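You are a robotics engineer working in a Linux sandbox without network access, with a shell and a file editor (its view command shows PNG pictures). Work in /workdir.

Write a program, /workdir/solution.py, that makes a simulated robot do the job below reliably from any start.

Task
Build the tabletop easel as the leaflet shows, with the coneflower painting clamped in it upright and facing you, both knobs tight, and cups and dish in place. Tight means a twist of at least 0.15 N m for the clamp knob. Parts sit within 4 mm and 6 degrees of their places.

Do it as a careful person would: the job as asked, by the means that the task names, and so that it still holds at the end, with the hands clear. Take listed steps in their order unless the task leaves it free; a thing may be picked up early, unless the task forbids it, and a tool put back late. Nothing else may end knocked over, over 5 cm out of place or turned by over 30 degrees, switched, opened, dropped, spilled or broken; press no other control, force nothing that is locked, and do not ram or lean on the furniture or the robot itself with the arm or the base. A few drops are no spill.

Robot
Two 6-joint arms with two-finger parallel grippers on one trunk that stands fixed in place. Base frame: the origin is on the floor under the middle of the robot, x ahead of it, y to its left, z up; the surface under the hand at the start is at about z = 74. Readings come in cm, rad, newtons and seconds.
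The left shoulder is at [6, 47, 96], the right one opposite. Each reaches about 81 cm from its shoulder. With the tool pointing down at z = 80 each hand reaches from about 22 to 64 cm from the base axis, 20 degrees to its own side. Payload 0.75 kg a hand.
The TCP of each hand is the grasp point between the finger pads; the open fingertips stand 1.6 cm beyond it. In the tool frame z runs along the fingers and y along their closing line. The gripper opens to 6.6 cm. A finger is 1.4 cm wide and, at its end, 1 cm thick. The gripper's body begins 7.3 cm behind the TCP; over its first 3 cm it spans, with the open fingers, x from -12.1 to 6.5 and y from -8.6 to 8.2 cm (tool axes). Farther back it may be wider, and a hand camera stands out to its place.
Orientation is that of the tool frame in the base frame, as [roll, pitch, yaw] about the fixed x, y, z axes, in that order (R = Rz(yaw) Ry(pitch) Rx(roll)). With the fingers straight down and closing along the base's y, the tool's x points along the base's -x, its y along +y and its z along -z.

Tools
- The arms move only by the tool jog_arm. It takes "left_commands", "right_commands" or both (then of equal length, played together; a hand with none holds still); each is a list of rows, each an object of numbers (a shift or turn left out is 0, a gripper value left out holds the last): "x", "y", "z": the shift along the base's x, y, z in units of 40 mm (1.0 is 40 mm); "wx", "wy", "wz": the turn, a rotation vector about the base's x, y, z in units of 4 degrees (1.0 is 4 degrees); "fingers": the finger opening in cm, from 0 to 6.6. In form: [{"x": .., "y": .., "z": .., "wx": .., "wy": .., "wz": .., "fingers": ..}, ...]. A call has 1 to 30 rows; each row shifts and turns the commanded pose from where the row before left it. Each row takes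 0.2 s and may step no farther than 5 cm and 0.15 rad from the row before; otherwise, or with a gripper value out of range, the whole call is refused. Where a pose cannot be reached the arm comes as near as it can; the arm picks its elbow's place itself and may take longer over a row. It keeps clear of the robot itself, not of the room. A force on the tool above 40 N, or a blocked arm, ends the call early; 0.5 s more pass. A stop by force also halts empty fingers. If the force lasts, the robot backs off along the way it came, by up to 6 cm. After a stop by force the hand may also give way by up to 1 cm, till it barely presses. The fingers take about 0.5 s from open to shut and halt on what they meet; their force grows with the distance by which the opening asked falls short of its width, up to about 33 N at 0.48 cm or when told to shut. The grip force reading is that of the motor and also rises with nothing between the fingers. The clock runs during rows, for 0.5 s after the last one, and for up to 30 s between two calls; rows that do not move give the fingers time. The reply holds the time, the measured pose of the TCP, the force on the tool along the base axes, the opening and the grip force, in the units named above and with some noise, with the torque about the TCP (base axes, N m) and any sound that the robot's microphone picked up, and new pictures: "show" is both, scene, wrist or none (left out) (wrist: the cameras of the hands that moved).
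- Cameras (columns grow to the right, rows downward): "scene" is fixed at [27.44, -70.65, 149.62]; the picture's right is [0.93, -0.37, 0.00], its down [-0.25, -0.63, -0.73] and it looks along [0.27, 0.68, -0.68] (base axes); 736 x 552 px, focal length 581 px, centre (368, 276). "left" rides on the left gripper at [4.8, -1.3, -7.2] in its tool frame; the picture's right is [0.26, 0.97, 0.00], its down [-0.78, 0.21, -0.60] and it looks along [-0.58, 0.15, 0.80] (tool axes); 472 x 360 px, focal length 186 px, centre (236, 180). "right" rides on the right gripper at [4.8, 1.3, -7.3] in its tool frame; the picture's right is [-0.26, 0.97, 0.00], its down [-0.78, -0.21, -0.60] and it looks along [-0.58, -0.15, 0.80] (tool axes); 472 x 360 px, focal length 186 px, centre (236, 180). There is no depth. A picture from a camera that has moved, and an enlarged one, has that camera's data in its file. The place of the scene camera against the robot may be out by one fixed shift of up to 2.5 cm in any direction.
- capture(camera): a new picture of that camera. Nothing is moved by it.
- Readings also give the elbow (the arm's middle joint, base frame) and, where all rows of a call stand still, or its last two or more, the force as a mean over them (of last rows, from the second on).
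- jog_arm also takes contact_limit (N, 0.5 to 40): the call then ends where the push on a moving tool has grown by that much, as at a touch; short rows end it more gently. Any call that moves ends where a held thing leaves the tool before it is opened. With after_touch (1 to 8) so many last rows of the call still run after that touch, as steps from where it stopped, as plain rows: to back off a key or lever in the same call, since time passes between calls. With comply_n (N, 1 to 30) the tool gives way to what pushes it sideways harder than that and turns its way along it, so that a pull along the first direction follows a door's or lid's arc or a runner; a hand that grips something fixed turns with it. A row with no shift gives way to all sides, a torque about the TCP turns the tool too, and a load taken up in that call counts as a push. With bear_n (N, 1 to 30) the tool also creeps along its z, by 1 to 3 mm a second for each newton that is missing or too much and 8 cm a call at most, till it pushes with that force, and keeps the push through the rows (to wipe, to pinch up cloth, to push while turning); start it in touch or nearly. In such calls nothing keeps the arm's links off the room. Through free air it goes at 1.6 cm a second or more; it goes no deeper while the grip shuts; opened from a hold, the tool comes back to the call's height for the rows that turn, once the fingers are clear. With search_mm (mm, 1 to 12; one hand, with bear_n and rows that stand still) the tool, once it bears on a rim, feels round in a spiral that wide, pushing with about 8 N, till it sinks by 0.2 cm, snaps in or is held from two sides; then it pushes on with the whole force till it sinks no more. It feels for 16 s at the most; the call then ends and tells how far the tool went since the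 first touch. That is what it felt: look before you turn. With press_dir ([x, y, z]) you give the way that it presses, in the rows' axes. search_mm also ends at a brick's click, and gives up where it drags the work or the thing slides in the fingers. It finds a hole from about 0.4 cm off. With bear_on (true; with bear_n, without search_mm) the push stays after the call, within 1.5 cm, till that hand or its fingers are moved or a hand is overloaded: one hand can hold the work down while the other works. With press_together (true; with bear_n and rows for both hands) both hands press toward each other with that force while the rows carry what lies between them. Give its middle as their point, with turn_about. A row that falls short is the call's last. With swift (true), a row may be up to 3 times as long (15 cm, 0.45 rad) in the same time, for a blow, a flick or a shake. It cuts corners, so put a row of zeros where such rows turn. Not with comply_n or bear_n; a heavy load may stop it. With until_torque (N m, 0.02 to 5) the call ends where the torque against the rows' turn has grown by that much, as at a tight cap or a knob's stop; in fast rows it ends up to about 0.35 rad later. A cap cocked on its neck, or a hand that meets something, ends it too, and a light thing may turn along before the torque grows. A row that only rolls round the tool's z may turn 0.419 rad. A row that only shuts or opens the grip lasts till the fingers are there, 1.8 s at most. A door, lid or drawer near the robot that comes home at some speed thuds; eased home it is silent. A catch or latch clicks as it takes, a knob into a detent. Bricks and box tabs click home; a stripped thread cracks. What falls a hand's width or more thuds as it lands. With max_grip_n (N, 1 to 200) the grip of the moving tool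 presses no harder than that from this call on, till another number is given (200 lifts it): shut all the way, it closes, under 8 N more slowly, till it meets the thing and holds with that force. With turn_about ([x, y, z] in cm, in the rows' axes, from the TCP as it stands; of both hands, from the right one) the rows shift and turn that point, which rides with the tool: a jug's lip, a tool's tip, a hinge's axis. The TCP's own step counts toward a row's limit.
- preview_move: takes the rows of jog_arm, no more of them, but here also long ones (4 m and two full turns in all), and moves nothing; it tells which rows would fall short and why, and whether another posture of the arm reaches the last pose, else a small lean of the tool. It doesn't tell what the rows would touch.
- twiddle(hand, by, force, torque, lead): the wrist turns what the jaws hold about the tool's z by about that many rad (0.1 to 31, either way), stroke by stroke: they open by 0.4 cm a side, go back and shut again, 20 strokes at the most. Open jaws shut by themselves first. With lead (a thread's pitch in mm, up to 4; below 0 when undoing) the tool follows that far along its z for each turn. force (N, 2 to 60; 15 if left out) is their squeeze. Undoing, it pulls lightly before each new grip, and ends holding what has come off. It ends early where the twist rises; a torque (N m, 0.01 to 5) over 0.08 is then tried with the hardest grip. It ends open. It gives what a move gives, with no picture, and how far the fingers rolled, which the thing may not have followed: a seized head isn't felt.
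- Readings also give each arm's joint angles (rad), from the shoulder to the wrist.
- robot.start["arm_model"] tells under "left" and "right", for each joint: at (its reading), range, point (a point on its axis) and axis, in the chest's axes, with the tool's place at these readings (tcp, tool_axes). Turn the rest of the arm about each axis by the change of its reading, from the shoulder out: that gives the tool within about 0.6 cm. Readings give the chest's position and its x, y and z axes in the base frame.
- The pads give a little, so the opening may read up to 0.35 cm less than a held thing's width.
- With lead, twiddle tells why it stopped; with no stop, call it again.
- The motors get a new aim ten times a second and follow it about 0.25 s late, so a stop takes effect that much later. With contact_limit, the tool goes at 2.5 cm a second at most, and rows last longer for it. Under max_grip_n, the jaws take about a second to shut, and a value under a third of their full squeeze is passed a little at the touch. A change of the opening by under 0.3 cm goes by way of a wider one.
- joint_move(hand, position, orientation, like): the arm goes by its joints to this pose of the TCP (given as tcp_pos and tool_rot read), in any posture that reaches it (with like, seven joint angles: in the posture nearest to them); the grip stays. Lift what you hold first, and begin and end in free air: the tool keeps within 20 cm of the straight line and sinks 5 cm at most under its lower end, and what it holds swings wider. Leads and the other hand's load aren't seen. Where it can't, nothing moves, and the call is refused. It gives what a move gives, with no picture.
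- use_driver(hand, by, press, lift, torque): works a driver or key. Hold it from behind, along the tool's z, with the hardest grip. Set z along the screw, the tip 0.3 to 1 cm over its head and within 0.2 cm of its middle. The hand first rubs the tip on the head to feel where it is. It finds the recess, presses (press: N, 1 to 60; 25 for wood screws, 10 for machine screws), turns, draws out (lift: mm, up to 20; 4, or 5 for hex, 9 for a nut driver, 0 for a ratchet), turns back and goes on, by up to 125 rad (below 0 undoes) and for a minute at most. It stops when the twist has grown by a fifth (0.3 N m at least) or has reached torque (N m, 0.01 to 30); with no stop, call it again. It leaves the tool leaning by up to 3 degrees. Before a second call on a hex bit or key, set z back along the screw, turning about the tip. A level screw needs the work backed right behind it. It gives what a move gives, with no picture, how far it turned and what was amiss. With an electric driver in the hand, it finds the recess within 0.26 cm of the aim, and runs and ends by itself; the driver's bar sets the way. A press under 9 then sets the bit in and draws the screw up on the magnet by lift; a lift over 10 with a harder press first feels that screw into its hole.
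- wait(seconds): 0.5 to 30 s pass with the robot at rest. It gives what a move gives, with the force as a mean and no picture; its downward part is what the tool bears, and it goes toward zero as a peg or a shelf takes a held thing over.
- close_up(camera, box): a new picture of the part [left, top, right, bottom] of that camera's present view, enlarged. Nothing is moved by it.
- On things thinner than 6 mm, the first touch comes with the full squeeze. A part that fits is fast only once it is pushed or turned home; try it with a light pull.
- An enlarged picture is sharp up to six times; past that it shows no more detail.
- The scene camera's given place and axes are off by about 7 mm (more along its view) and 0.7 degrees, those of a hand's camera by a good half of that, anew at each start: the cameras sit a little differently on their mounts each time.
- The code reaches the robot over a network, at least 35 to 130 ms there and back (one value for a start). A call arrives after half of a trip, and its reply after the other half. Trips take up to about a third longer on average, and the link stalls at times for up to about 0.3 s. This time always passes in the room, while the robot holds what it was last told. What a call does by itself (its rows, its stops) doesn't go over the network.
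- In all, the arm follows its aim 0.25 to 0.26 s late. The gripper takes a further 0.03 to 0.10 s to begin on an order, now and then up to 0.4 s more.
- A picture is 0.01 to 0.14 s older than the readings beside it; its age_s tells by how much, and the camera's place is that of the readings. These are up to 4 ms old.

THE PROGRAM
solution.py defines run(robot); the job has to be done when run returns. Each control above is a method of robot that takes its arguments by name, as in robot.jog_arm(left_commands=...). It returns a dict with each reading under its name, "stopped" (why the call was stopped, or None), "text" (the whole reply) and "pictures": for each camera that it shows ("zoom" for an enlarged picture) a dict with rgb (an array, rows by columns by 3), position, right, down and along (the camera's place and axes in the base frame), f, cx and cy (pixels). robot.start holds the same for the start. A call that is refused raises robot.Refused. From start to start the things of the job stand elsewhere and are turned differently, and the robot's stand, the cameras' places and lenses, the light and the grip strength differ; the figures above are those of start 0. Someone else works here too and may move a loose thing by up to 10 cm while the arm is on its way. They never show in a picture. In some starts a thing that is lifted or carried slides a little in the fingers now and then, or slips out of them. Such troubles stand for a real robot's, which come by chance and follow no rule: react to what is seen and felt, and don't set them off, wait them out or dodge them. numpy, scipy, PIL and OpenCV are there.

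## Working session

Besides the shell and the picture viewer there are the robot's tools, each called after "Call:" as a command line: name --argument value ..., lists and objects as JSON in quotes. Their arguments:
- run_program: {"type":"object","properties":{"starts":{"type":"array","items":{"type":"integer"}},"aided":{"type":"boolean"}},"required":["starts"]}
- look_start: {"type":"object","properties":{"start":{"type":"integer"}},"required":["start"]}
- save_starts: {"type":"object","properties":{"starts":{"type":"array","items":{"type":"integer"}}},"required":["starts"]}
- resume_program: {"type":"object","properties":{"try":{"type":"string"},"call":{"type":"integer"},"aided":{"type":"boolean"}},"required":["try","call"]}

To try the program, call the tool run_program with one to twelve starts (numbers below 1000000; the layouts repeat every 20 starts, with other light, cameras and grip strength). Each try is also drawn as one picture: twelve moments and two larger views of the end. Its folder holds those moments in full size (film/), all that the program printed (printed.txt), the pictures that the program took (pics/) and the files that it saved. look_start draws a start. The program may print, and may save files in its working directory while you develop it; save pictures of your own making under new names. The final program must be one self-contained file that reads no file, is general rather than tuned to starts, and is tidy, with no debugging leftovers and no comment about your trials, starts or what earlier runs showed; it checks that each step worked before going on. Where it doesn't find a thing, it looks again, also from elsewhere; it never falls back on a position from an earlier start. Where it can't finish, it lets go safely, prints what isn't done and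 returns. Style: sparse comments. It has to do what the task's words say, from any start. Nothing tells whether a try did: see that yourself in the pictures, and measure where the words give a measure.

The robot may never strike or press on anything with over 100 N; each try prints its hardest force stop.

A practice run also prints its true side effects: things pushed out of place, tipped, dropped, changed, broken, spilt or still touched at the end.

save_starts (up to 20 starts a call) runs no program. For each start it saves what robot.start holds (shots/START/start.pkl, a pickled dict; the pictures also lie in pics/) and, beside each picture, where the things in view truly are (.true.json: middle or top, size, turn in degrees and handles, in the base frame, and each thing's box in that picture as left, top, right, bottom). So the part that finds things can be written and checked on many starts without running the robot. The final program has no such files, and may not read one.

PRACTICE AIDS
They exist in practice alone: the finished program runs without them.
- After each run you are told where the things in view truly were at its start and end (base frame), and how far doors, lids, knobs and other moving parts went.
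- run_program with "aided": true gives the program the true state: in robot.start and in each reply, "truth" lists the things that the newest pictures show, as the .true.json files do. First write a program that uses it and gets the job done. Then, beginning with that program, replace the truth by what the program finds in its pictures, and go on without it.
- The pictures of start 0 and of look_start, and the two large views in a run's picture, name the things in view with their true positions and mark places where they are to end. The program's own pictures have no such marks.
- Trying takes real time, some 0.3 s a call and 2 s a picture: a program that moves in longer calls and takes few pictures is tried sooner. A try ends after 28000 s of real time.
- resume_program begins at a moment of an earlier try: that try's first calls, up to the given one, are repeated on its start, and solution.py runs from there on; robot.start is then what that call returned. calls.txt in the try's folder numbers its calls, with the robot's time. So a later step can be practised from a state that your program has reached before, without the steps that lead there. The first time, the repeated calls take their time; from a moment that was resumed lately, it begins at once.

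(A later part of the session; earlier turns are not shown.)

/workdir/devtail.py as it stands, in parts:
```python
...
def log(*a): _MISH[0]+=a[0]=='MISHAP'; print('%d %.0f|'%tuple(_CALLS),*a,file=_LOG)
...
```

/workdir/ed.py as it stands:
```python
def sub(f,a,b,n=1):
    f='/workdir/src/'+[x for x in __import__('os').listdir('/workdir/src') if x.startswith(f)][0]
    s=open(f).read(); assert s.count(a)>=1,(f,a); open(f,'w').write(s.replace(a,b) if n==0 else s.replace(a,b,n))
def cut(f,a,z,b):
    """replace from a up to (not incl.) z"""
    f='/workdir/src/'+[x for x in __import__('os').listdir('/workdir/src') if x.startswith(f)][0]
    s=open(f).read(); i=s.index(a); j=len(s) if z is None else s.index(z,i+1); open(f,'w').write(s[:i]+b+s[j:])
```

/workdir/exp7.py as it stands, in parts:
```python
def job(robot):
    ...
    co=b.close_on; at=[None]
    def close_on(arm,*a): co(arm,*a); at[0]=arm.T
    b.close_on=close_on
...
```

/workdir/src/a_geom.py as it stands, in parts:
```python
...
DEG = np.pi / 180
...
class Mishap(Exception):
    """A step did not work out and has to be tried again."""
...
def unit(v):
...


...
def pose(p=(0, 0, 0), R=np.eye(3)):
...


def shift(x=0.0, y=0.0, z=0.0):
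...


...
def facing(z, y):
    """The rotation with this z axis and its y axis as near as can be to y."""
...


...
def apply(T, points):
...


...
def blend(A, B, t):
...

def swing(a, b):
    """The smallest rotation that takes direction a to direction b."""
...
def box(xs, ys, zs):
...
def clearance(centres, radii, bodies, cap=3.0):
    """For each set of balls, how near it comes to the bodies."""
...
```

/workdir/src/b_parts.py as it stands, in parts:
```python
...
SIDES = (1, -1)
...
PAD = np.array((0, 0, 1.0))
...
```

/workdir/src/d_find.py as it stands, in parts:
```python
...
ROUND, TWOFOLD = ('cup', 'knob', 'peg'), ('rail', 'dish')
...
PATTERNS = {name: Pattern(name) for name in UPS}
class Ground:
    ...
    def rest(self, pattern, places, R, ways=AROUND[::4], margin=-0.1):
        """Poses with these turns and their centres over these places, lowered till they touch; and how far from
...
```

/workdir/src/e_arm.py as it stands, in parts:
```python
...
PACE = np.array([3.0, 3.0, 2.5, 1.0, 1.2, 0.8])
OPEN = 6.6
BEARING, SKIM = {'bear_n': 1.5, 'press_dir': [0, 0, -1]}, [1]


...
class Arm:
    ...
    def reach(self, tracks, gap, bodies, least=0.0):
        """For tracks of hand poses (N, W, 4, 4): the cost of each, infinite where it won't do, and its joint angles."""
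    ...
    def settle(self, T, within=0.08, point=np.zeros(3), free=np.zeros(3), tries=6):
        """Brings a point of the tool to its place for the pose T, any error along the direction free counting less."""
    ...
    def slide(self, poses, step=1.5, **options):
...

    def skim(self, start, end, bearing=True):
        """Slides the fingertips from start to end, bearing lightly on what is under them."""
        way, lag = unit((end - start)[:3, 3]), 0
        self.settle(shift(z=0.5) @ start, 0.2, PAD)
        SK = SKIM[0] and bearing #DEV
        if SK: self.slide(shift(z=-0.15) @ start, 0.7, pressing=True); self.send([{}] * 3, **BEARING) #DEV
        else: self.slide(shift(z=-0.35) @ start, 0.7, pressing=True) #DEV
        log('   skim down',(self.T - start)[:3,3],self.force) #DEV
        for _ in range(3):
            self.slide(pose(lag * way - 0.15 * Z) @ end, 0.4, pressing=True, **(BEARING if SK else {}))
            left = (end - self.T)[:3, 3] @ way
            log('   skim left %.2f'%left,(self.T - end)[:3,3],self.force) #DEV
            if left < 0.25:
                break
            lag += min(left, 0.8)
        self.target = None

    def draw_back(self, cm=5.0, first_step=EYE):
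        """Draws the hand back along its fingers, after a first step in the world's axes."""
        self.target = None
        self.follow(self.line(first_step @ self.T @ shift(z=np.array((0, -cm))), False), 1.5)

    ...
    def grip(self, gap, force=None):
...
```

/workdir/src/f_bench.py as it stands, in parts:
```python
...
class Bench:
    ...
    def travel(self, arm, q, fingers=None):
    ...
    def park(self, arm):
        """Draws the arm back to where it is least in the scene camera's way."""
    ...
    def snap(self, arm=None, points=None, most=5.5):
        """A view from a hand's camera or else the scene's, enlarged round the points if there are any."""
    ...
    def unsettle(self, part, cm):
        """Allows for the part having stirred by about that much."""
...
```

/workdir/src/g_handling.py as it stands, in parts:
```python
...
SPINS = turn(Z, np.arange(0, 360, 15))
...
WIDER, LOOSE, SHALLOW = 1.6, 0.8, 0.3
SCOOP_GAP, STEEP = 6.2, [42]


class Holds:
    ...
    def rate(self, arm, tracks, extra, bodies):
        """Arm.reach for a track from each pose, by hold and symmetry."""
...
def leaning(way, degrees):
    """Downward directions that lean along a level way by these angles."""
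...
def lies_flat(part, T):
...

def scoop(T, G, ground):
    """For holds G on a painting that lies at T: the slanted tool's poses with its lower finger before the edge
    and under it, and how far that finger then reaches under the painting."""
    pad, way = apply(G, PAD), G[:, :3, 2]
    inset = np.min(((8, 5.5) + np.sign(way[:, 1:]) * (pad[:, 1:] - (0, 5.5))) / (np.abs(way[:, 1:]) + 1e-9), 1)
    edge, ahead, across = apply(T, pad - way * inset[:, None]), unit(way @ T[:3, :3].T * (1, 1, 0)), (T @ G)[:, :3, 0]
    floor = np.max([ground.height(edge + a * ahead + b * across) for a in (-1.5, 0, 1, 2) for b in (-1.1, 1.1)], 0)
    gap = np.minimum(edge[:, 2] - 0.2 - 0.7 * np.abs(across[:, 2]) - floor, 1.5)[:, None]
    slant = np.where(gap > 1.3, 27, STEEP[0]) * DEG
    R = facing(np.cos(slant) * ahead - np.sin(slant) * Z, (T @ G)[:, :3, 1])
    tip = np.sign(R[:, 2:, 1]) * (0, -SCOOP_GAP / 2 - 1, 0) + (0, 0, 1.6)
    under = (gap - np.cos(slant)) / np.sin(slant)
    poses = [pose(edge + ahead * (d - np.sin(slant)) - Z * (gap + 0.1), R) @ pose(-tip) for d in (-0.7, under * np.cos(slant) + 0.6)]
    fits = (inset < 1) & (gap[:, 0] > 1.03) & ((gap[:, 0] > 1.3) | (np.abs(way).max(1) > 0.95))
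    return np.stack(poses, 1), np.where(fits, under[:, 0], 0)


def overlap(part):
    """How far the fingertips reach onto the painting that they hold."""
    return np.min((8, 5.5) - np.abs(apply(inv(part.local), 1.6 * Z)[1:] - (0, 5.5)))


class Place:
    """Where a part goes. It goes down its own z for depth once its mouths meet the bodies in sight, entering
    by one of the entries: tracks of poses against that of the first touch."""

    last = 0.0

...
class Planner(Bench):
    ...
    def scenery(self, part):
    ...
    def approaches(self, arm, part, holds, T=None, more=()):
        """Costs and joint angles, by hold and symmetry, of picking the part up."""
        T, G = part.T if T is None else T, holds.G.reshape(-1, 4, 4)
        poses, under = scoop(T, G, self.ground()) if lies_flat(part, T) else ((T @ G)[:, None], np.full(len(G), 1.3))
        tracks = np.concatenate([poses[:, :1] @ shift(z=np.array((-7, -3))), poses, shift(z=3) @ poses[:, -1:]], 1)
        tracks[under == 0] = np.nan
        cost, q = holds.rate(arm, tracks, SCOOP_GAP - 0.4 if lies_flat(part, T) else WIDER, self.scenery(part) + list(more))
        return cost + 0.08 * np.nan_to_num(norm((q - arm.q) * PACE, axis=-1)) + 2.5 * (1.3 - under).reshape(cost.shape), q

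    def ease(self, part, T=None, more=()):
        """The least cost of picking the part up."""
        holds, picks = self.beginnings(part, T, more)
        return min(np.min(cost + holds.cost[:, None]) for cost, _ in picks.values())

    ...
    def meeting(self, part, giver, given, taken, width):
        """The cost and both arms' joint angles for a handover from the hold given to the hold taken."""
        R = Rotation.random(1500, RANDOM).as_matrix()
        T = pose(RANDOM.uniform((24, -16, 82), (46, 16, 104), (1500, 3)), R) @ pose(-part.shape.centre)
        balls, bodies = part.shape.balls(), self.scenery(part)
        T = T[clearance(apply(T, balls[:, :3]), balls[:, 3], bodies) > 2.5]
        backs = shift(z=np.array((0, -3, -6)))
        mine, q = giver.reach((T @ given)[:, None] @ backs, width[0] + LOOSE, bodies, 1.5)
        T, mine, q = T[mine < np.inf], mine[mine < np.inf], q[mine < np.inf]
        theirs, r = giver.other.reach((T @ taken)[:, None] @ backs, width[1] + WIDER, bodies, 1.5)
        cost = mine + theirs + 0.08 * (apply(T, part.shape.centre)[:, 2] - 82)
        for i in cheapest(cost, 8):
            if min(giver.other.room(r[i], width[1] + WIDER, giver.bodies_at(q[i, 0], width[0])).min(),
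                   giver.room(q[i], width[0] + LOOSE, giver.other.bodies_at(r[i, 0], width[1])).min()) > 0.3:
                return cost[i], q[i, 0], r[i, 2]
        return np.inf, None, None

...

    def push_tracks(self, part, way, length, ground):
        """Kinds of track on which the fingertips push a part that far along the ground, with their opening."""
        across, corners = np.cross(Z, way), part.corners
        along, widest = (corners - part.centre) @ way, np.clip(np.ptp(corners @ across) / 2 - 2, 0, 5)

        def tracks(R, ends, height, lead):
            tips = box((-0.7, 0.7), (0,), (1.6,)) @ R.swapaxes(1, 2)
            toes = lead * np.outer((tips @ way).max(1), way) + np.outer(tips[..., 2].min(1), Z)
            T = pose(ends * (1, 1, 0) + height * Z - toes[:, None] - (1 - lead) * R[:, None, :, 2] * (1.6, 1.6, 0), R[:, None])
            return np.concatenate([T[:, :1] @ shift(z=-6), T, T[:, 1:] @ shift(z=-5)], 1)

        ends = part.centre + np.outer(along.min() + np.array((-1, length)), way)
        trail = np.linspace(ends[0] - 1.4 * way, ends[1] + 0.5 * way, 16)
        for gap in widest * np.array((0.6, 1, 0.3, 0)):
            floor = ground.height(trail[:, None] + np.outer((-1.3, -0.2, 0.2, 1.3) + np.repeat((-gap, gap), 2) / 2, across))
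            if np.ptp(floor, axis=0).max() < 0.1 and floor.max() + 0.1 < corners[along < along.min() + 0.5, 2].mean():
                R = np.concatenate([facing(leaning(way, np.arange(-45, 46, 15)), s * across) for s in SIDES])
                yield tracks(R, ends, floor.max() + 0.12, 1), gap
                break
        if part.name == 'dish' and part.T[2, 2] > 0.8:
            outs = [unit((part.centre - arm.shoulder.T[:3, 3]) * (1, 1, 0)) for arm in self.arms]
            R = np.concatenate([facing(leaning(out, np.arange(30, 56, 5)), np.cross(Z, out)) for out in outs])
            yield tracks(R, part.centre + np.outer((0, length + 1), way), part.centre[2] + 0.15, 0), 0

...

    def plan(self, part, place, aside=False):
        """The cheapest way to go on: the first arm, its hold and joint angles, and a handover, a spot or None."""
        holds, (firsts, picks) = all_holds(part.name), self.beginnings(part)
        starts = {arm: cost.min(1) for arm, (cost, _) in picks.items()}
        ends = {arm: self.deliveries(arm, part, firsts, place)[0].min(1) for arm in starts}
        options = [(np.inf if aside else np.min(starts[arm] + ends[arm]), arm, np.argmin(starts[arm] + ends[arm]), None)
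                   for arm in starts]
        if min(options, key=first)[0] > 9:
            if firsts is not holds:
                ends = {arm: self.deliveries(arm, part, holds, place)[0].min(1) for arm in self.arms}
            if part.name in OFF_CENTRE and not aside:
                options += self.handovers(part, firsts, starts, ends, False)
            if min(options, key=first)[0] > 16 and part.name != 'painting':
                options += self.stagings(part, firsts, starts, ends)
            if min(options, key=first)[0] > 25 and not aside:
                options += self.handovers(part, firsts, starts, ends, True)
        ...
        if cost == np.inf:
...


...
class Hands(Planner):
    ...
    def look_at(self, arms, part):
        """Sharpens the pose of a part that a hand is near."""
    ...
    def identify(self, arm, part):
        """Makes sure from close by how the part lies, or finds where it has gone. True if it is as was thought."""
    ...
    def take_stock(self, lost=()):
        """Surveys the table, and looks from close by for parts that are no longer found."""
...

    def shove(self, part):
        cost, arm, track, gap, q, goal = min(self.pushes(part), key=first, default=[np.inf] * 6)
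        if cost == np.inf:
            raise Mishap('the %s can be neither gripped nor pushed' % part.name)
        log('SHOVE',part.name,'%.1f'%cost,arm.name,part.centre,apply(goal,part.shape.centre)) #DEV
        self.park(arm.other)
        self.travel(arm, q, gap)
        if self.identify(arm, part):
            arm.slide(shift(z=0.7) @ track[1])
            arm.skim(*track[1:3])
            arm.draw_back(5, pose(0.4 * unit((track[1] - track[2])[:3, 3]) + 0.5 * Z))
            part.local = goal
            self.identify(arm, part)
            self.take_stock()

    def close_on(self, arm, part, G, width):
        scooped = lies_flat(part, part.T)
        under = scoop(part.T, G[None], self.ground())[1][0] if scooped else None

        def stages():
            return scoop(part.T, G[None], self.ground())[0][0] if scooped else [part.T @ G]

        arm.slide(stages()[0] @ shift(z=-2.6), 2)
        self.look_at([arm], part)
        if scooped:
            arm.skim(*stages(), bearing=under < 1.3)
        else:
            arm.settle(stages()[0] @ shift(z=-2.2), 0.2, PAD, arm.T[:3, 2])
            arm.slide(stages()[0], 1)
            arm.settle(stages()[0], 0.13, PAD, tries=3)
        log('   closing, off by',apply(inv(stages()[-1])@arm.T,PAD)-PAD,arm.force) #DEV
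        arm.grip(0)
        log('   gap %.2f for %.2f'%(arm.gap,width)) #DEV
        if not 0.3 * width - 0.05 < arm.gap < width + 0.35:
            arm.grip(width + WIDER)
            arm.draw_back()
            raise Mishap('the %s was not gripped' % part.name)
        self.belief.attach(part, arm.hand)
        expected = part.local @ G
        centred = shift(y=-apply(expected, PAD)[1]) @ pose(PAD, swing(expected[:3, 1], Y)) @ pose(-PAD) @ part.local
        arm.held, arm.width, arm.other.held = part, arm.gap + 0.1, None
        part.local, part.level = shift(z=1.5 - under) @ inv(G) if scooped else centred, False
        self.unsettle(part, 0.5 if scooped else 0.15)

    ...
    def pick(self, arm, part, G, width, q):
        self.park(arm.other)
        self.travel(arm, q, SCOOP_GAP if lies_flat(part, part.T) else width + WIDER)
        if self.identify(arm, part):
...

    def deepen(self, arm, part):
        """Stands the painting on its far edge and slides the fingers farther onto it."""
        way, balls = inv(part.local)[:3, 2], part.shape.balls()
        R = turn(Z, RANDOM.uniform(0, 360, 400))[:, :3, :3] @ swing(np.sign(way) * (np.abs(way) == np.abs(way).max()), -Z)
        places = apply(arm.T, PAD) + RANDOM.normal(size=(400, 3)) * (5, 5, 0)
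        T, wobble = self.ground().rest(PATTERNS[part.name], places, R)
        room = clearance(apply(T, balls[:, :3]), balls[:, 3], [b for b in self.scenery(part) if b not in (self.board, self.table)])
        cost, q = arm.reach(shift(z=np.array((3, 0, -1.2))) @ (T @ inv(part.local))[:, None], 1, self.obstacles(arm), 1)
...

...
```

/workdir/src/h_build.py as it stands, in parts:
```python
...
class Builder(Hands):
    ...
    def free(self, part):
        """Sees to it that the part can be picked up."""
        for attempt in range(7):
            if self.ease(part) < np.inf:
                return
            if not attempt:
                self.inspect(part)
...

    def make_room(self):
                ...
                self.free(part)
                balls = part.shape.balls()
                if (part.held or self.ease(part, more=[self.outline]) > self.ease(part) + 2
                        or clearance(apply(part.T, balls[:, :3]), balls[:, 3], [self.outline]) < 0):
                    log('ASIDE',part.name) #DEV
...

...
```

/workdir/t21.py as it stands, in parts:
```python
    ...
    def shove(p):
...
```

```bash
cd /workdir && sed -n 69,102p src/d_find.py; sed -n 1,45p t21.py | cut -c1-220
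```

```text
class Ground:
    """The heights of what a part may lie on."""

    def __init__(self, bodies):
        self.middle, self.heights = bodies[0].T[:2, 3], np.full((600, 400), TABLE_Z - 9, np.float32)
        tops = [apply(body.T, solid.corners) for body in bodies for solid in body.shape.solids]
        for top in sorted(tops, key=lambda corners: corners[:, 2].max()):
            cv2.fillConvexPoly(self.heights, cv2.convexHull(self.cells(top).astype(np.int32)), float(top[:, 2].max()))

    def cells(self, points):
        return np.clip((points[..., :2] - self.middle) * 4 + (200.5, 300.5), 0, (399, 599)).astype(int)

    def height(self, points):
        cells = self.cells(points)
        return self.heights[cells[..., 1], cells[..., 0]]

    def rest(self, pattern, places, R, ways=AROUND[::4], margin=-0.1):
        """Poses with these turns and their centres over these places, lowered till they touch; and how far from
        lying steady each is."""
        arms = (pattern.feet - np.float32(pattern.shape.centre)) @ np.float32(R).swapaxes(1, 2)
        gaps = arms[..., 2] - self.height(arms + np.float32(places[:, None]))
        lowest = gaps.min(1)
        arms -= np.float32(R @ pattern.weight)[:, None]
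        wobble = np.max([(gaps + 9 * (arms @ way < margin)).min(1) for way in ways], 0) - lowest
        return pose(np.c_[places[:, :2], -lowest] - R @ pattern.shape.centre, R), wobble

    def level(self, name, T, margin=-0.1):
        """The pose near T in which a part would lie level and steady, if there is one."""
        ups, centre = np.array(UPS[name]), apply(T, SHAPES[name].centre)
        up = T[:3, :3] @ ups[np.argmax(ups @ T[2, :3])]
        (level,), (wobble,) = self.rest(PATTERNS[name], centre[None], (swing(up, Z) @ T[:3, :3])[None], AROUND, margin)
        if wobble < 0.12 and up[2] > 0.85 and abs(apply(level, SHAPES[name].centre)[2] - centre[2]) < 0.7:
            return level

# random painting poses -> virtual push planning
exec(open("t20.py").read().split("if __name__")[0])
def drop(b,xy,yaw):
    g=b.ground(); pat=PATTERNS['painting']; c=apply(b.board.T,(*xy,0)); R0=turn(Z,yaw)[:3,:3]@swing(-X,Z); best=np.zeros(3)
    for s in (.1,.05,.02,.008,.003):
        t=best+RANDOM.normal(size=(150,3))*(s,s,0); t[0]=best
        T,w=g.rest(pat,np.tile(c,(150,1)),rot(t)@R0); i=np.argmin(apply(T,pat.shape.centre)[:,2]); best=t[i]
    return T[i]
def trial(b,p,T):
    p.local=T; pl=b.place('painting',0); t=time.time(); b.arms[0].held=b.arms[1].held=None; p.parent=None
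    def shove(p):
        o=min(b.pushes(p),key=first,default=[np.inf])
        if o[0]==np.inf: raise Mishap('no push')
        print('[%.0f %s]'%(o[0],(o[-1]-p.T)[:2,3].round(0)),end=''); p.local=o[-1]
    b.shove=shove
    print((apply(inv(b.board.T),p.centre)).round(1),'tilt %.0f'%between(p.T[:3,0],-Z),end=' ')
    try: b.free(p); print('ease %.1f'%b.ease(p),end=' ')
    except Mishap as e: print('FAIL',e,end=' ')
    print('%.0fs'%(time.time()-t),flush=True)
b=ck('022_start14'); virtual(b); p=b.kit[3]
for q in b.kit:
    if q is not p and q is not b.base: q.found=False
print(heading(p.T@turn(Y,-90)),heading(p.T@turn(Y,90)),p.T)
if sys.argv[1]=='known':
    for s,(bx,by),c,yaw in ((1,(49.8,-5.7),(10.9,29.1),-163),(8,(47,.3),(2.4,43.9),72),(14,(47,.3),(5.1,43.1),95),(17,(45,4.3),(-.7,42.8),-41),(18,(47,8.7),(4.7,45.9),-97),(19,(47,8.7),(2.3,46.8),3)):
        b.board.local=shift(bx,by,BOARD_Z); b.base.local=b.board.T@shift(-5.65,0,0); print(s,end=' '); trial(b,p,drop(b,c,yaw+float(sys.argv[2])))
def sketch(b,p,k):
    im=np.full((400,500,3),255,np.uint8); W=inv(b.board.T)
    f=lambda P:(np.c_[(62-apply(W,P)[:,1]),(20-apply(W,P)[:,0])]*10).astype(np.int32)
    for body,col in ((b.board,(150,200,230)),(b.rests,(40,90,140))):
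        for s in body.shape.solids: cv2.fillConvexPoly(im,cv2.convexHull(f(apply(body.T,s.corners))),col)
    cv2.polylines(im,[cv2.convexHull(f(p.corners))],True,(0,0,255),1); cv2.putText(im,str(k),(5,20),0,.7,(0,0,0)); return im
if sys.argv[1]=='draw':
    ims=[]
    for s,(bx,by),c,yaw in ((8,(47,.3),(2.4,43.9),72),(17,(45,4.3),(-.7,42.8),-41),(19,(47,8.7),(2.3,46.8),3)):
        b.board.local=shift(bx,by,BOARD_Z); p.local=drop(b,c,yaw+90); ims.append(sketch(b,p,s))
        print(s,[(round(o[0]),(o[-1]-p.T)[:2,3].round(0).tolist()) for o in b.pushes(p) if o[0]<99])
    cv2.imwrite('v/a.png',np.hstack(ims))
if sys.argv[1]=='random':
    rg=np.random.default_rng(int(sys.argv[2])); n=0; balls=p.shape.balls()
    while n<int(sys.argv[3]):
        b.board.local=shift(rg.uniform(44,51),rg.uniform(-8,9),BOARD_Z); b.base.local=b.board.T@shift(-5.65,0,0)
        c=(rg.uniform(-8,13),rg.uniform(26,49)); yaw=rg.uniform(-180,180); T=drop(b,c,yaw)
        if clearance(apply(T,balls[:,:3]),balls[:,3],[b.rests])<0.1: continue
        n+=1; print('%.0f %.0f yaw %.0f'%(*b.board.T[:2,3],yaw),end=' '); trial(b,p,T)
```

```bash
cd /workdir && cat > t22.py <<'EOF'
from ed import *
sub('e',"BEARING, SKIM = {'bear_n': 1.5, 'press_dir': [0, 0, -1]}, [1]\n","")
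cut('e',"    def skim(","    def draw_back(",'''    def touch_down(self, T):
        """Sets the fingertips down on what is under them at T, and leaves them bearing on it."""
        self.settle(shift(z=0.5) @ T, 0.15, PAD)
        self.slide(shift(z=-0.3) @ T, 0.7, pressing=True)
        log('   touch down',(self.T - T)[:3,3],self.force) #DEV

''')
sub('g',"SCOOP_GAP, STEEP = 6.2, [42]\n",'''# Stages of tilting the painting up with the lower finger: its tilt, the fingers' slant, and how far the fingertip
# is led past the edge, along the painting and level. The finger gets under an edge that juts out, or else pries
# up an edge that lies flat by pressing the painting against a stop, and slips under it once it stands steeply.
JUTTING = np.array([(0, 47, -0.6, 0), (0, 47, 0.5, 0.6), (4, 46, 0.5, 1.1), (12, 43, 0.5, 1.5), (25, 42, 0.5, 1.9),
                    (38, 46, 0.5, 2), (50, 54, 0.9, 2), (58, 60, 1.5, 2), (60, 64, 2, 2)])
PRYING = np.array([(0, 78, -0.5, 0), (0, 78, 1, 0), (16, 76, 0.8, 0), (33, 68, 0.8, 0), (50, 56, 0.8, 0),
                   (66, 41, 0.8, 0), (78, 24, 1, 0), (72, 45, 2, 0), (62, 66, 2, 0)])
SCOOP_GAP, TILT_GAP, NUDGE = 6.2, 2.8, 2.6
''')
cut('g',"def scoop(","def overlap(",'''def scoop(T, G, ground):
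    """For holds G on a painting that lies at T: the tracks of the slanted tool that bring its lower finger under the
    edge, the fingers' opening, and how far they then reach under; 0 where there is no way."""
    pad, way = apply(G, PAD), G[:, :3, 2]
    inset = np.min(((8, 5.5) + np.sign(way[:, 1:]) * (pad[:, 1:] - (0, 5.5))) / (np.abs(way[:, 1:]) + 1e-9), 1)
    edge, ahead, across = apply(T, pad - way * inset[:, None]), unit(way @ T[:3, :3].T * (1, 1, 0)), (T @ G)[:, :3, 0]
    floor = np.max([ground.height(edge + a * ahead + b * across) for a in (-1.5, 0, 1, 1.7) for b in (-1.1, 1.1)], 0)
    room = np.minimum(edge[:, 2] - 0.2 - 0.7 * np.abs(across[:, 2]) - floor, 1.5)
    length, slacks = np.abs(way[:, 1:]) @ (16, 11), np.arange(0.1, 0.9, 0.1)
    beyond = [edge + (length + slacks[:, None])[..., None] * ahead + b * across for b in (-2.5, 2.5)]
    stopped = np.min([ground.height(points) for points in beyond], 0) > edge[:, 2] + 0.5
    square = (np.abs(way).max(1) > 0.99) & (abs(T[2, 0]) > 0.998) & (norm(np.cross(pad - (0, 0, 5.5), way), axis=1) < 2.1)
    high, flat = room > 1.3, room < 0.5
    under = np.where(high, (room - 0.89) / 0.45, 1.7 * square * ((room > 0.95) | flat & stopped.any(0))) * (inset < 1)
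    stages = np.where(flat[:, None, None], PRYING, JUTTING)
    stages[flat, 1:, 3] = slacks[stopped.argmax(0)][flat, None]
    stages[high] = (0, 27, -0.7, 0)
    stages[high, 1:, 2] = 0.89 * under[high, None] + 0.6
    tilt, slant, past, surplus = (stages * (DEG, DEG, 1, 1)).transpose(2, 0, 1)[..., None]
    ahead, radius, gap = ahead[:, None], length[:, None, None] - past, np.where(high, SCOOP_GAP, TILT_GAP)
    tips = edge[:, None] + (radius + past + surplus - radius * np.cos(tilt)) * ahead
    tips += Z * (radius * np.sin(tilt) - 0.2 + (tilt == 0) * (np.cos(slant) - room[:, None, None]))
    R = facing(np.cos(slant) * ahead - np.sin(slant) * Z, (T @ G)[:, None, :3, 1])
    return pose(tips, R) @ shift(y=np.sign(R[..., 2, 1]) * gap[:, None] / 2, z=-1.6), gap, under


''')
cut('g',"        poses, under = scoop(T, G","    def ease(",'''        poses, extra, toil = (T @ G)[:, None], WIDER, 0
        if lies_flat(part, T):
            poses, gap, under = scoop(T, G, self.ground())
            poses[under == 0] = np.nan
            poses, extra, toil = shift(z=0.1) @ poses, gap - 0.4, np.where(gap == TILT_GAP, 2, 2.5 * (1.3 - under))[:, None]
        tracks = np.concatenate([poses[:, :1] @ shift(z=np.array((-7, -3))), poses, shift(z=3) @ poses[:, -1:]], 1)
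        cost, q = holds.rate(arm, tracks, extra, self.scenery(part) + list(more))
        return cost + 0.08 * np.nan_to_num(norm((q - arm.q) * PACE, axis=-1)) + toil, q

''')
cut('g',"    def push_tracks(","    def plan(",'''    def push_tracks(self, part, T, way, length, ground):
        """Kinds of track on which the fingertips push a part from T that far along the ground, with their opening.
        The painting is so thin that they stand on the ground behind it and push by opening."""
        across, corners, centre = np.cross(Z, way), apply(T, part.shape.corners), apply(T, part.shape.centre)
        along = (corners - centre) @ way
        rear, top = centre + along.min() * way, corners[along < along.min() + 0.5, 2].max()

        def tracks(R, ends, height, lead):
            tips = box((-0.7, 0.7), (0,), (1.6,)) @ R.swapaxes(1, 2)
            toes = lead * np.outer((tips @ way).max(1), way) + np.outer(tips[..., 2].min(1), Z)
            T = pose(ends * (1, 1, 0) + height * Z - toes[:, None] - (1 - lead) * R[:, None, :, 2] * (1.6, 1.6, 0), R[:, None])
            return np.concatenate([T[:, :1] @ shift(z=-6), T, T[:, -1:] @ shift(z=-5)], 1)

        def floor(start, end, half):
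            return ground.height(rear + np.linspace(start * way, end * way, 20)[:, None] + np.outer((-half, 0, half), across)).max()

        if part.name == 'painting':
            height, span = floor(-3.2 - length, 0.3 + length, 1), np.ptp(corners[along < along.min() + 0.5, 2])
            if height + 0.3 < top - (span - 0.4) / 2 < height + 1.9:
                R = np.concatenate([facing(leaning(across, np.arange(-30, 31, 10)), s * way) for s in SIDES])
                yield tracks(R, rear[None] - 1.5 * way, height + 0.1, 0), 2 * length + 1
            return
        gap = np.clip(np.ptp(corners @ across) / 2 - 2, 0, 3)
        height = floor(-2.4, length + 0.5, gap / 2 + 1.3) + 0.35
        if height + 0.3 < top:
            R = np.concatenate([facing(leaning(way, np.arange(-45, 46, 15)), s * across) for s in SIDES])
            yield tracks(R, rear + np.outer((-1, length), way), height, 1), gap
        if part.name == 'dish' and T[2, 2] > 0.8:
            outs = [unit((centre - arm.shoulder.T[:3, 3]) * (1, 1, 0)) for arm in self.arms]
            R = np.concatenate([facing(leaning(out, np.arange(30, 56, 5)), np.cross(Z, out)) for out in outs])
            yield tracks(R, centre + np.outer((0, length + 1), way), centre[2] + 0.15, 0), 0

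    def push_options(self, part, T, way, length, ground):
        """The cost, arm, track, opening and joint angles of each way to push a part from T."""
        for tracks, gap in self.push_tracks(part, T, way, length, ground):
            for arm in self.arms:
                cost, q = arm.reach(tracks, gap, self.scenery(part), 0.05)
                cost += 2 * (1 + tracks[:, 0, 2, 2])
                if cost.min() < np.inf:
                    yield cost.min(), arm, tracks[cost.argmin()], gap, q[cost.argmin(), 0]

    def room_of(self, part, T, bodies):
        balls = part.shape.balls()
        return clearance(apply(T, balls[:, :3]), balls[:, 3], bodies)

    def course(self, part, way, ground):
        """How far a part that is pushed that way has gone, and its pose, step by step till something stops it.
        A painting that meets the board's side turns square to it."""
        T, flat = part.T, part.name == 'painting'
        for length in np.arange(1, 16 if flat else 7) * NUDGE / 2:
            moved = pose(NUDGE / 2 * way) @ T
            (rested,), _ = ground.rest(PATTERNS[part.name], apply(moved, part.shape.centre)[None], moved[None, :3, :3])
            if any(self.room_of(part, moved, [body]) < min(0.3, self.room_of(part, part.T, [body]) - 0.1) for body in (self.rests, self.base)):
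                return
            if (rested - moved)[2, 3] > 0.45:
                corners, out = apply(T, part.shape.corners), -np.sign(way[1]) * self.board.T[:3, 1]
                if flat and way @ out < -0.7:
                    lead = corners[np.argmin(corners @ out)]
                    squared = pose(lead - out * ((lead - self.board.T[:3, 3]) @ out - 42), swing(way, -out)) @ pose(-lead) @ T
                    yield length - NUDGE / 2 + max(apply(squared - T, part.shape.centre) @ way, 0) + 0.3, squared
                return
            level = ground.level(part.name, rested)
            T = rested if level is None else level
            yield length, T

    def pushes(self, part):
        """Options for pushing a part towards where it can be picked up: cost, arm, track, opening, angles, pose after it."""
        ground, flat = self.ground(), part.name == 'painting'
        loose = [p for p in self.parts if p is not part and not p.placed and p is not self.base]
        havens = apply(self.board.T, box((4,), (-50, 50), (0,)) if flat else box((0,), (-24, 24), (0,)))
        axes = [unit(a * (1, 1, 0)) for a in part.T[:3, :3].T if abs(a[2]) < 0.5]

        def away(T):
            return norm((apply(T, part.shape.centre) - havens)[:, :2], axis=1).min()

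        for way in [s * axis for axis in ((self.board.T @ SPINS[:12:3])[:, :3, 0] if part.name in ROUND + ('dish',) else axes)
                    for s in SIDES]:
            bumps, options = 0, []
            for step, (length, T) in enumerate(self.course(part, way, ground)):
                if not flat or step < 2:
                    first_leg = min(length, NUDGE) if flat else length
                    options, goal = list(self.push_options(part, part.T, way, first_leg, ground)), blend(part.T, T, np.array([first_leg / length]))[0]
                elif step % 2 == 0 and not any(self.push_options(part, last, way, NUDGE / 2, ground)):
                    break
                last, bumps = T, bumps + (self.room_of(part, T, loose) < 0.2)
                steady = ground.level(part.name, T, 1.2 if flat else -0.1) is not None
                worth = 30 + away(T) if away(T) < away(part.T) - 0.5 else np.inf
                if options and (steady or not flat):
                    worth = min(worth, self.ease(part, T) + 3 * (not steady))
                for cost, *option in options:
                    yield cost + worth + (0.3 if flat else 0.1) * length + bumps, *option, goal

''')
cut('g',"    def shove(","    def close_on(",'''    def shove(self, part):
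        cost, arm, track, gap, q, goal = min(self.pushes(part), key=first, default=[np.inf] * 6)
        if cost == np.inf:
            raise Mishap('the %s can be neither gripped nor pushed' % part.name)
        log('SHOVE',part.name,'%.1f'%cost,arm.name,'%.1f'%gap,apply(inv(self.board.T),[part.centre,apply(goal,part.shape.centre)]).ravel()) #DEV
        self.park(arm.other)
        self.travel(arm, q, gap)
        T = part.T
        if self.identify(arm, part):
            track = pose((part.centre - apply(T, part.shape.centre)) * (1, 1, 0)) @ track
            if part.name == 'painting':
                arm.slide(shift(z=1.5) @ track[1], fingers=0)
                arm.touch_down(shift(z=-0.1) @ track[1])
                arm.grip(gap)
                arm.grip(gap - 1)
                arm.draw_back(6)
            else:
                arm.slide(shift(z=1) @ track[1])
                arm.settle(track[1], 0.15, PAD)
                arm.slide(track[2], 0.5)
                arm.draw_back(5, pose(0.4 * unit((track[1] - track[2])[:3, 3]) + 0.5 * Z))
            part.local = goal
            self.identify(arm, part)
            log('   shoved to',apply(inv(self.board.T),part.centre),part.T[2,:3]) #DEV

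    def scoop_up(self, arm, part, G):
        """Brings the lower finger under the lying painting; returns how far."""
        arm.slide(scoop(part.T, G[None], self.ground())[0][0, 0] @ shift(z=-2.6), 2)
        self.look_at([arm], part)
        (track,), (gap,), (under,) = scoop(part.T, G[None], self.ground())
        if gap == TILT_GAP:
            arm.touch_down(track[0])
            arm.slide(shift(z=-0.1) @ track[1], 0.4, pressing=True)
            for k in range(2,len(track)): self.peep(arm,track[k-1]); arm.slide(track[k],0.8,pressing=True) #DEV
            self.peep(arm,track[-1]) #DEV
            arm.slide(track[-1:], 0.8)
        else:
            arm.settle(shift(z=0.3) @ track[0], 0.13, PAD)
            arm.slide(shift(z=-0.1) @ track[:2], 0.5)
        return under

    def peep(self,arm,T): #DEV
        tip=lambda T:apply(T,(0,-np.sign(T[2,1])*TILT_GAP/2,1.6)); self.snap(arm,tip(arm.T)+box(*[(-2,2)]*3)) #DEV
        log('   peep slant %.0f'%(np.arcsin(-arm.T[2,2])/DEG),'off',tip(arm.T)-tip(T),arm.force) #DEV

''')
cut('g',"        scooped = lies_flat(part, part.T)","        arm.grip(0)\n        log('   gap",'''        under = self.scoop_up(arm, part, G) if lies_flat(part, part.T) else None
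        if under is None:
            arm.slide(part.T @ G @ shift(z=-2.6), 2)
            self.look_at([arm], part)
            arm.settle(part.T @ G @ shift(z=-2.2), 0.2, PAD, arm.T[:3, 2])
            arm.slide(part.T @ G, 1)
            arm.settle(part.T @ G, 0.13, PAD, tries=3)
            log('   closing, off by',apply(inv(part.T@G)@arm.T,PAD)-PAD,arm.force) #DEV
''')
sub('g','''        part.local, part.level = shift(z=1.5 - under) @ inv(G) if scooped else centred, False
        self.unsettle(part, 0.5 if scooped else 0.15)''','''        part.local, part.level = centred if under is None else shift(z=1.5 - under) @ inv(G), False
        self.unsettle(part, 0.15 if under is None else 0.5)''')
sub('g',"self.travel(arm, q, SCOOP_GAP if lies_flat(part, part.T) else width + WIDER)","self.travel(arm, q, scoop(part.T, G[None], self.ground())[1][0] if lies_flat(part, part.T) else width + WIDER)")
sub('g','''        way, balls = inv(part.local)[:3, 2], part.shape.balls()
''','''        way = inv(part.local)[:3, 2]
''')
sub('g',"room = clearance(apply(T, balls[:, :3]), balls[:, 3], [b for b in self.scenery(part) if b not in (self.board, self.table)])","room = self.room_of(part, T, [body for body in self.scenery(part) if body not in (self.board, self.table)])")
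sub('g','''        balls, bodies = part.shape.balls(), self.scenery(part)
        T = T[clearance(apply(T, balls[:, :3]), balls[:, 3], bodies) > 2.5]''','''        bodies = self.scenery(part)
        T = T[self.room_of(part, T, bodies) > 2.5]''')
sub('h','''                balls = part.shape.balls()
                if (part.held or self.ease(part, more=[self.outline]) > self.ease(part) + 2
                        or clearance(apply(part.T, balls[:, :3]), balls[:, 3], [self.outline]) < 0):''','''                if (part.held or self.ease(part, more=[self.outline]) > self.ease(part) + 2
                        or self.room_of(part, part.T, [self.outline]) < 0):''')
sub('h','''        for attempt in range(7):
            if self.ease(part) < np.inf:
                return
''','''        for attempt in range(16):
            if self.ease(part) < np.inf and attempt > 1:
                self.take_stock()
            if not part.found:
                raise Mishap('the %s has gone' % part.name)
            if self.ease(part) < np.inf:
                return
''')
EOF
python t22.py && sed -n '/^def blend/,/^def swing/p;/^def facing/,/^def nudge/p' src/a_geom.py && time python t21.py known 90 | tail -6
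```

```text
def facing(z, y):
    """The rotation with this z axis and its y axis as near as can be to y."""
    z = unit(z)
    x = unit(np.cross(y, z))
    return np.stack(np.broadcast_arrays(x, np.cross(z, x), z), -1)


def nudge(six):
def blend(A, B, t):
    return A @ nudge(offset(inv(A) @ B) * np.asarray(t)[..., None])


def swing(a, b):
-175.11241014073593 -3.9485798899554365 [[ 0.    0.09 -1.   57.62]
 [-0.12 -0.99 -0.08 43.94]
 [-0.99  0.12  0.01 75.14]
 [ 0.    0.    0.    1.  ]]
1 [10.9 29.1  0.6] tilt 3 [10 [-1.  2.]][9 [-1.  2.]][8 [-1.  2.]][7 [-1.  2.]]Traceback (most recent call last):
  File "/workdir/t21.py", line 26, in <module>
    b.board.local=shift(bx,by,BOARD_Z); b.base.local=b.board.T@shift(-5.65,0,0); print(s,end=' '); trial(b,p,drop(b,c,yaw+float(sys.argv[2])))
                                                                                                   ~~~~~^^^^^^^^^^^^^^^^^^^^^^^^^^^^^^^^^^^^^^
  File "/workdir/t21.py", line 17, in trial
    try: b.free(p); print('ease %.1f'%b.ease(p),end=' ')
         ~~~~~~^^^
  File "/workdir/src/h_build.py", line 112, in free
    self.take_stock()
    ~~~~~~~~~~~~~~~^^
  File "/workdir/src/g_handling.py", line 480, in take_stock
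    self.survey()
    ~~~~~~~~~~~^^
  File "/workdir/src/f_bench.py", line 217, in survey
    views = self.tiles()
  File "/workdir/src/f_bench.py", line 108, in tiles
    views.append(self.crop(None, middles[best], 0.43))
                 ~~~~~~~~~^^^^^^^^^^^^^^^^^^^^^^^^^^^
  File "/workdir/src/f_bench.py", line 95, in crop
    reply = self.robot.close_up(camera=name, box=[int(v) for v in np.r_[corner * size, (corner + share) * size]])
            ^^^^^^^^^^^^^^^^^^^
AttributeError: 'Fake' object has no attribute 'close_up'

real	0m15.343s
user	0m13.386s
sys	0m1.823s
```

```bash
cd /workdir; ls; wc src/*.py
```

```text
[ctx8] x_run.py recreated; bak/ has src backups; mock.py RUN = kinematic smoke test (no vision). exp7.py = painting pick experiment
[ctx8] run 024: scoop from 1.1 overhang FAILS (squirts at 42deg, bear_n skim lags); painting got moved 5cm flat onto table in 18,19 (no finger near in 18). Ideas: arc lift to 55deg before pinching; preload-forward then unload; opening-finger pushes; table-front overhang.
__pycache__
bak
build.sh
cal.pkl
dev.py
devtail.py
dims.py
ed.py
exp1.py
exp2.py
exp3.py
exp4.py
exp5.py
exp6.py
exp7.py
exp_cal.py
fake.py
lg.sh
lg2.sh
mock.py
mont.py
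off.py
old
pics
runs
shots
show.py
solution.py
src
start0
t1.py
t10.py
t11.py
t12.py
t13.py
t2.py
t20.py
t21.py
t22.py
t23.py
t24.py
t25.py
t26.py
t27.py
t28.py
t3.py
t4.py
t5.py
t6.py
t7.py
t8.py
t9.py
v
   352   1732  13539 src/a_geom.py
    95    778   5653 src/b_parts.py
   223   1600  12233 src/c_vision.py
   182   1386  11499 src/d_find.py
   323   2130  16921 src/e_arm.py
   266   1561  13955 src/f_bench.py
   778   5321  43473 src/g_handling.py
   451   2402  22947 src/h_build.py
    11     54    405 src/x_run.py
  2681  16964 140625 total
```

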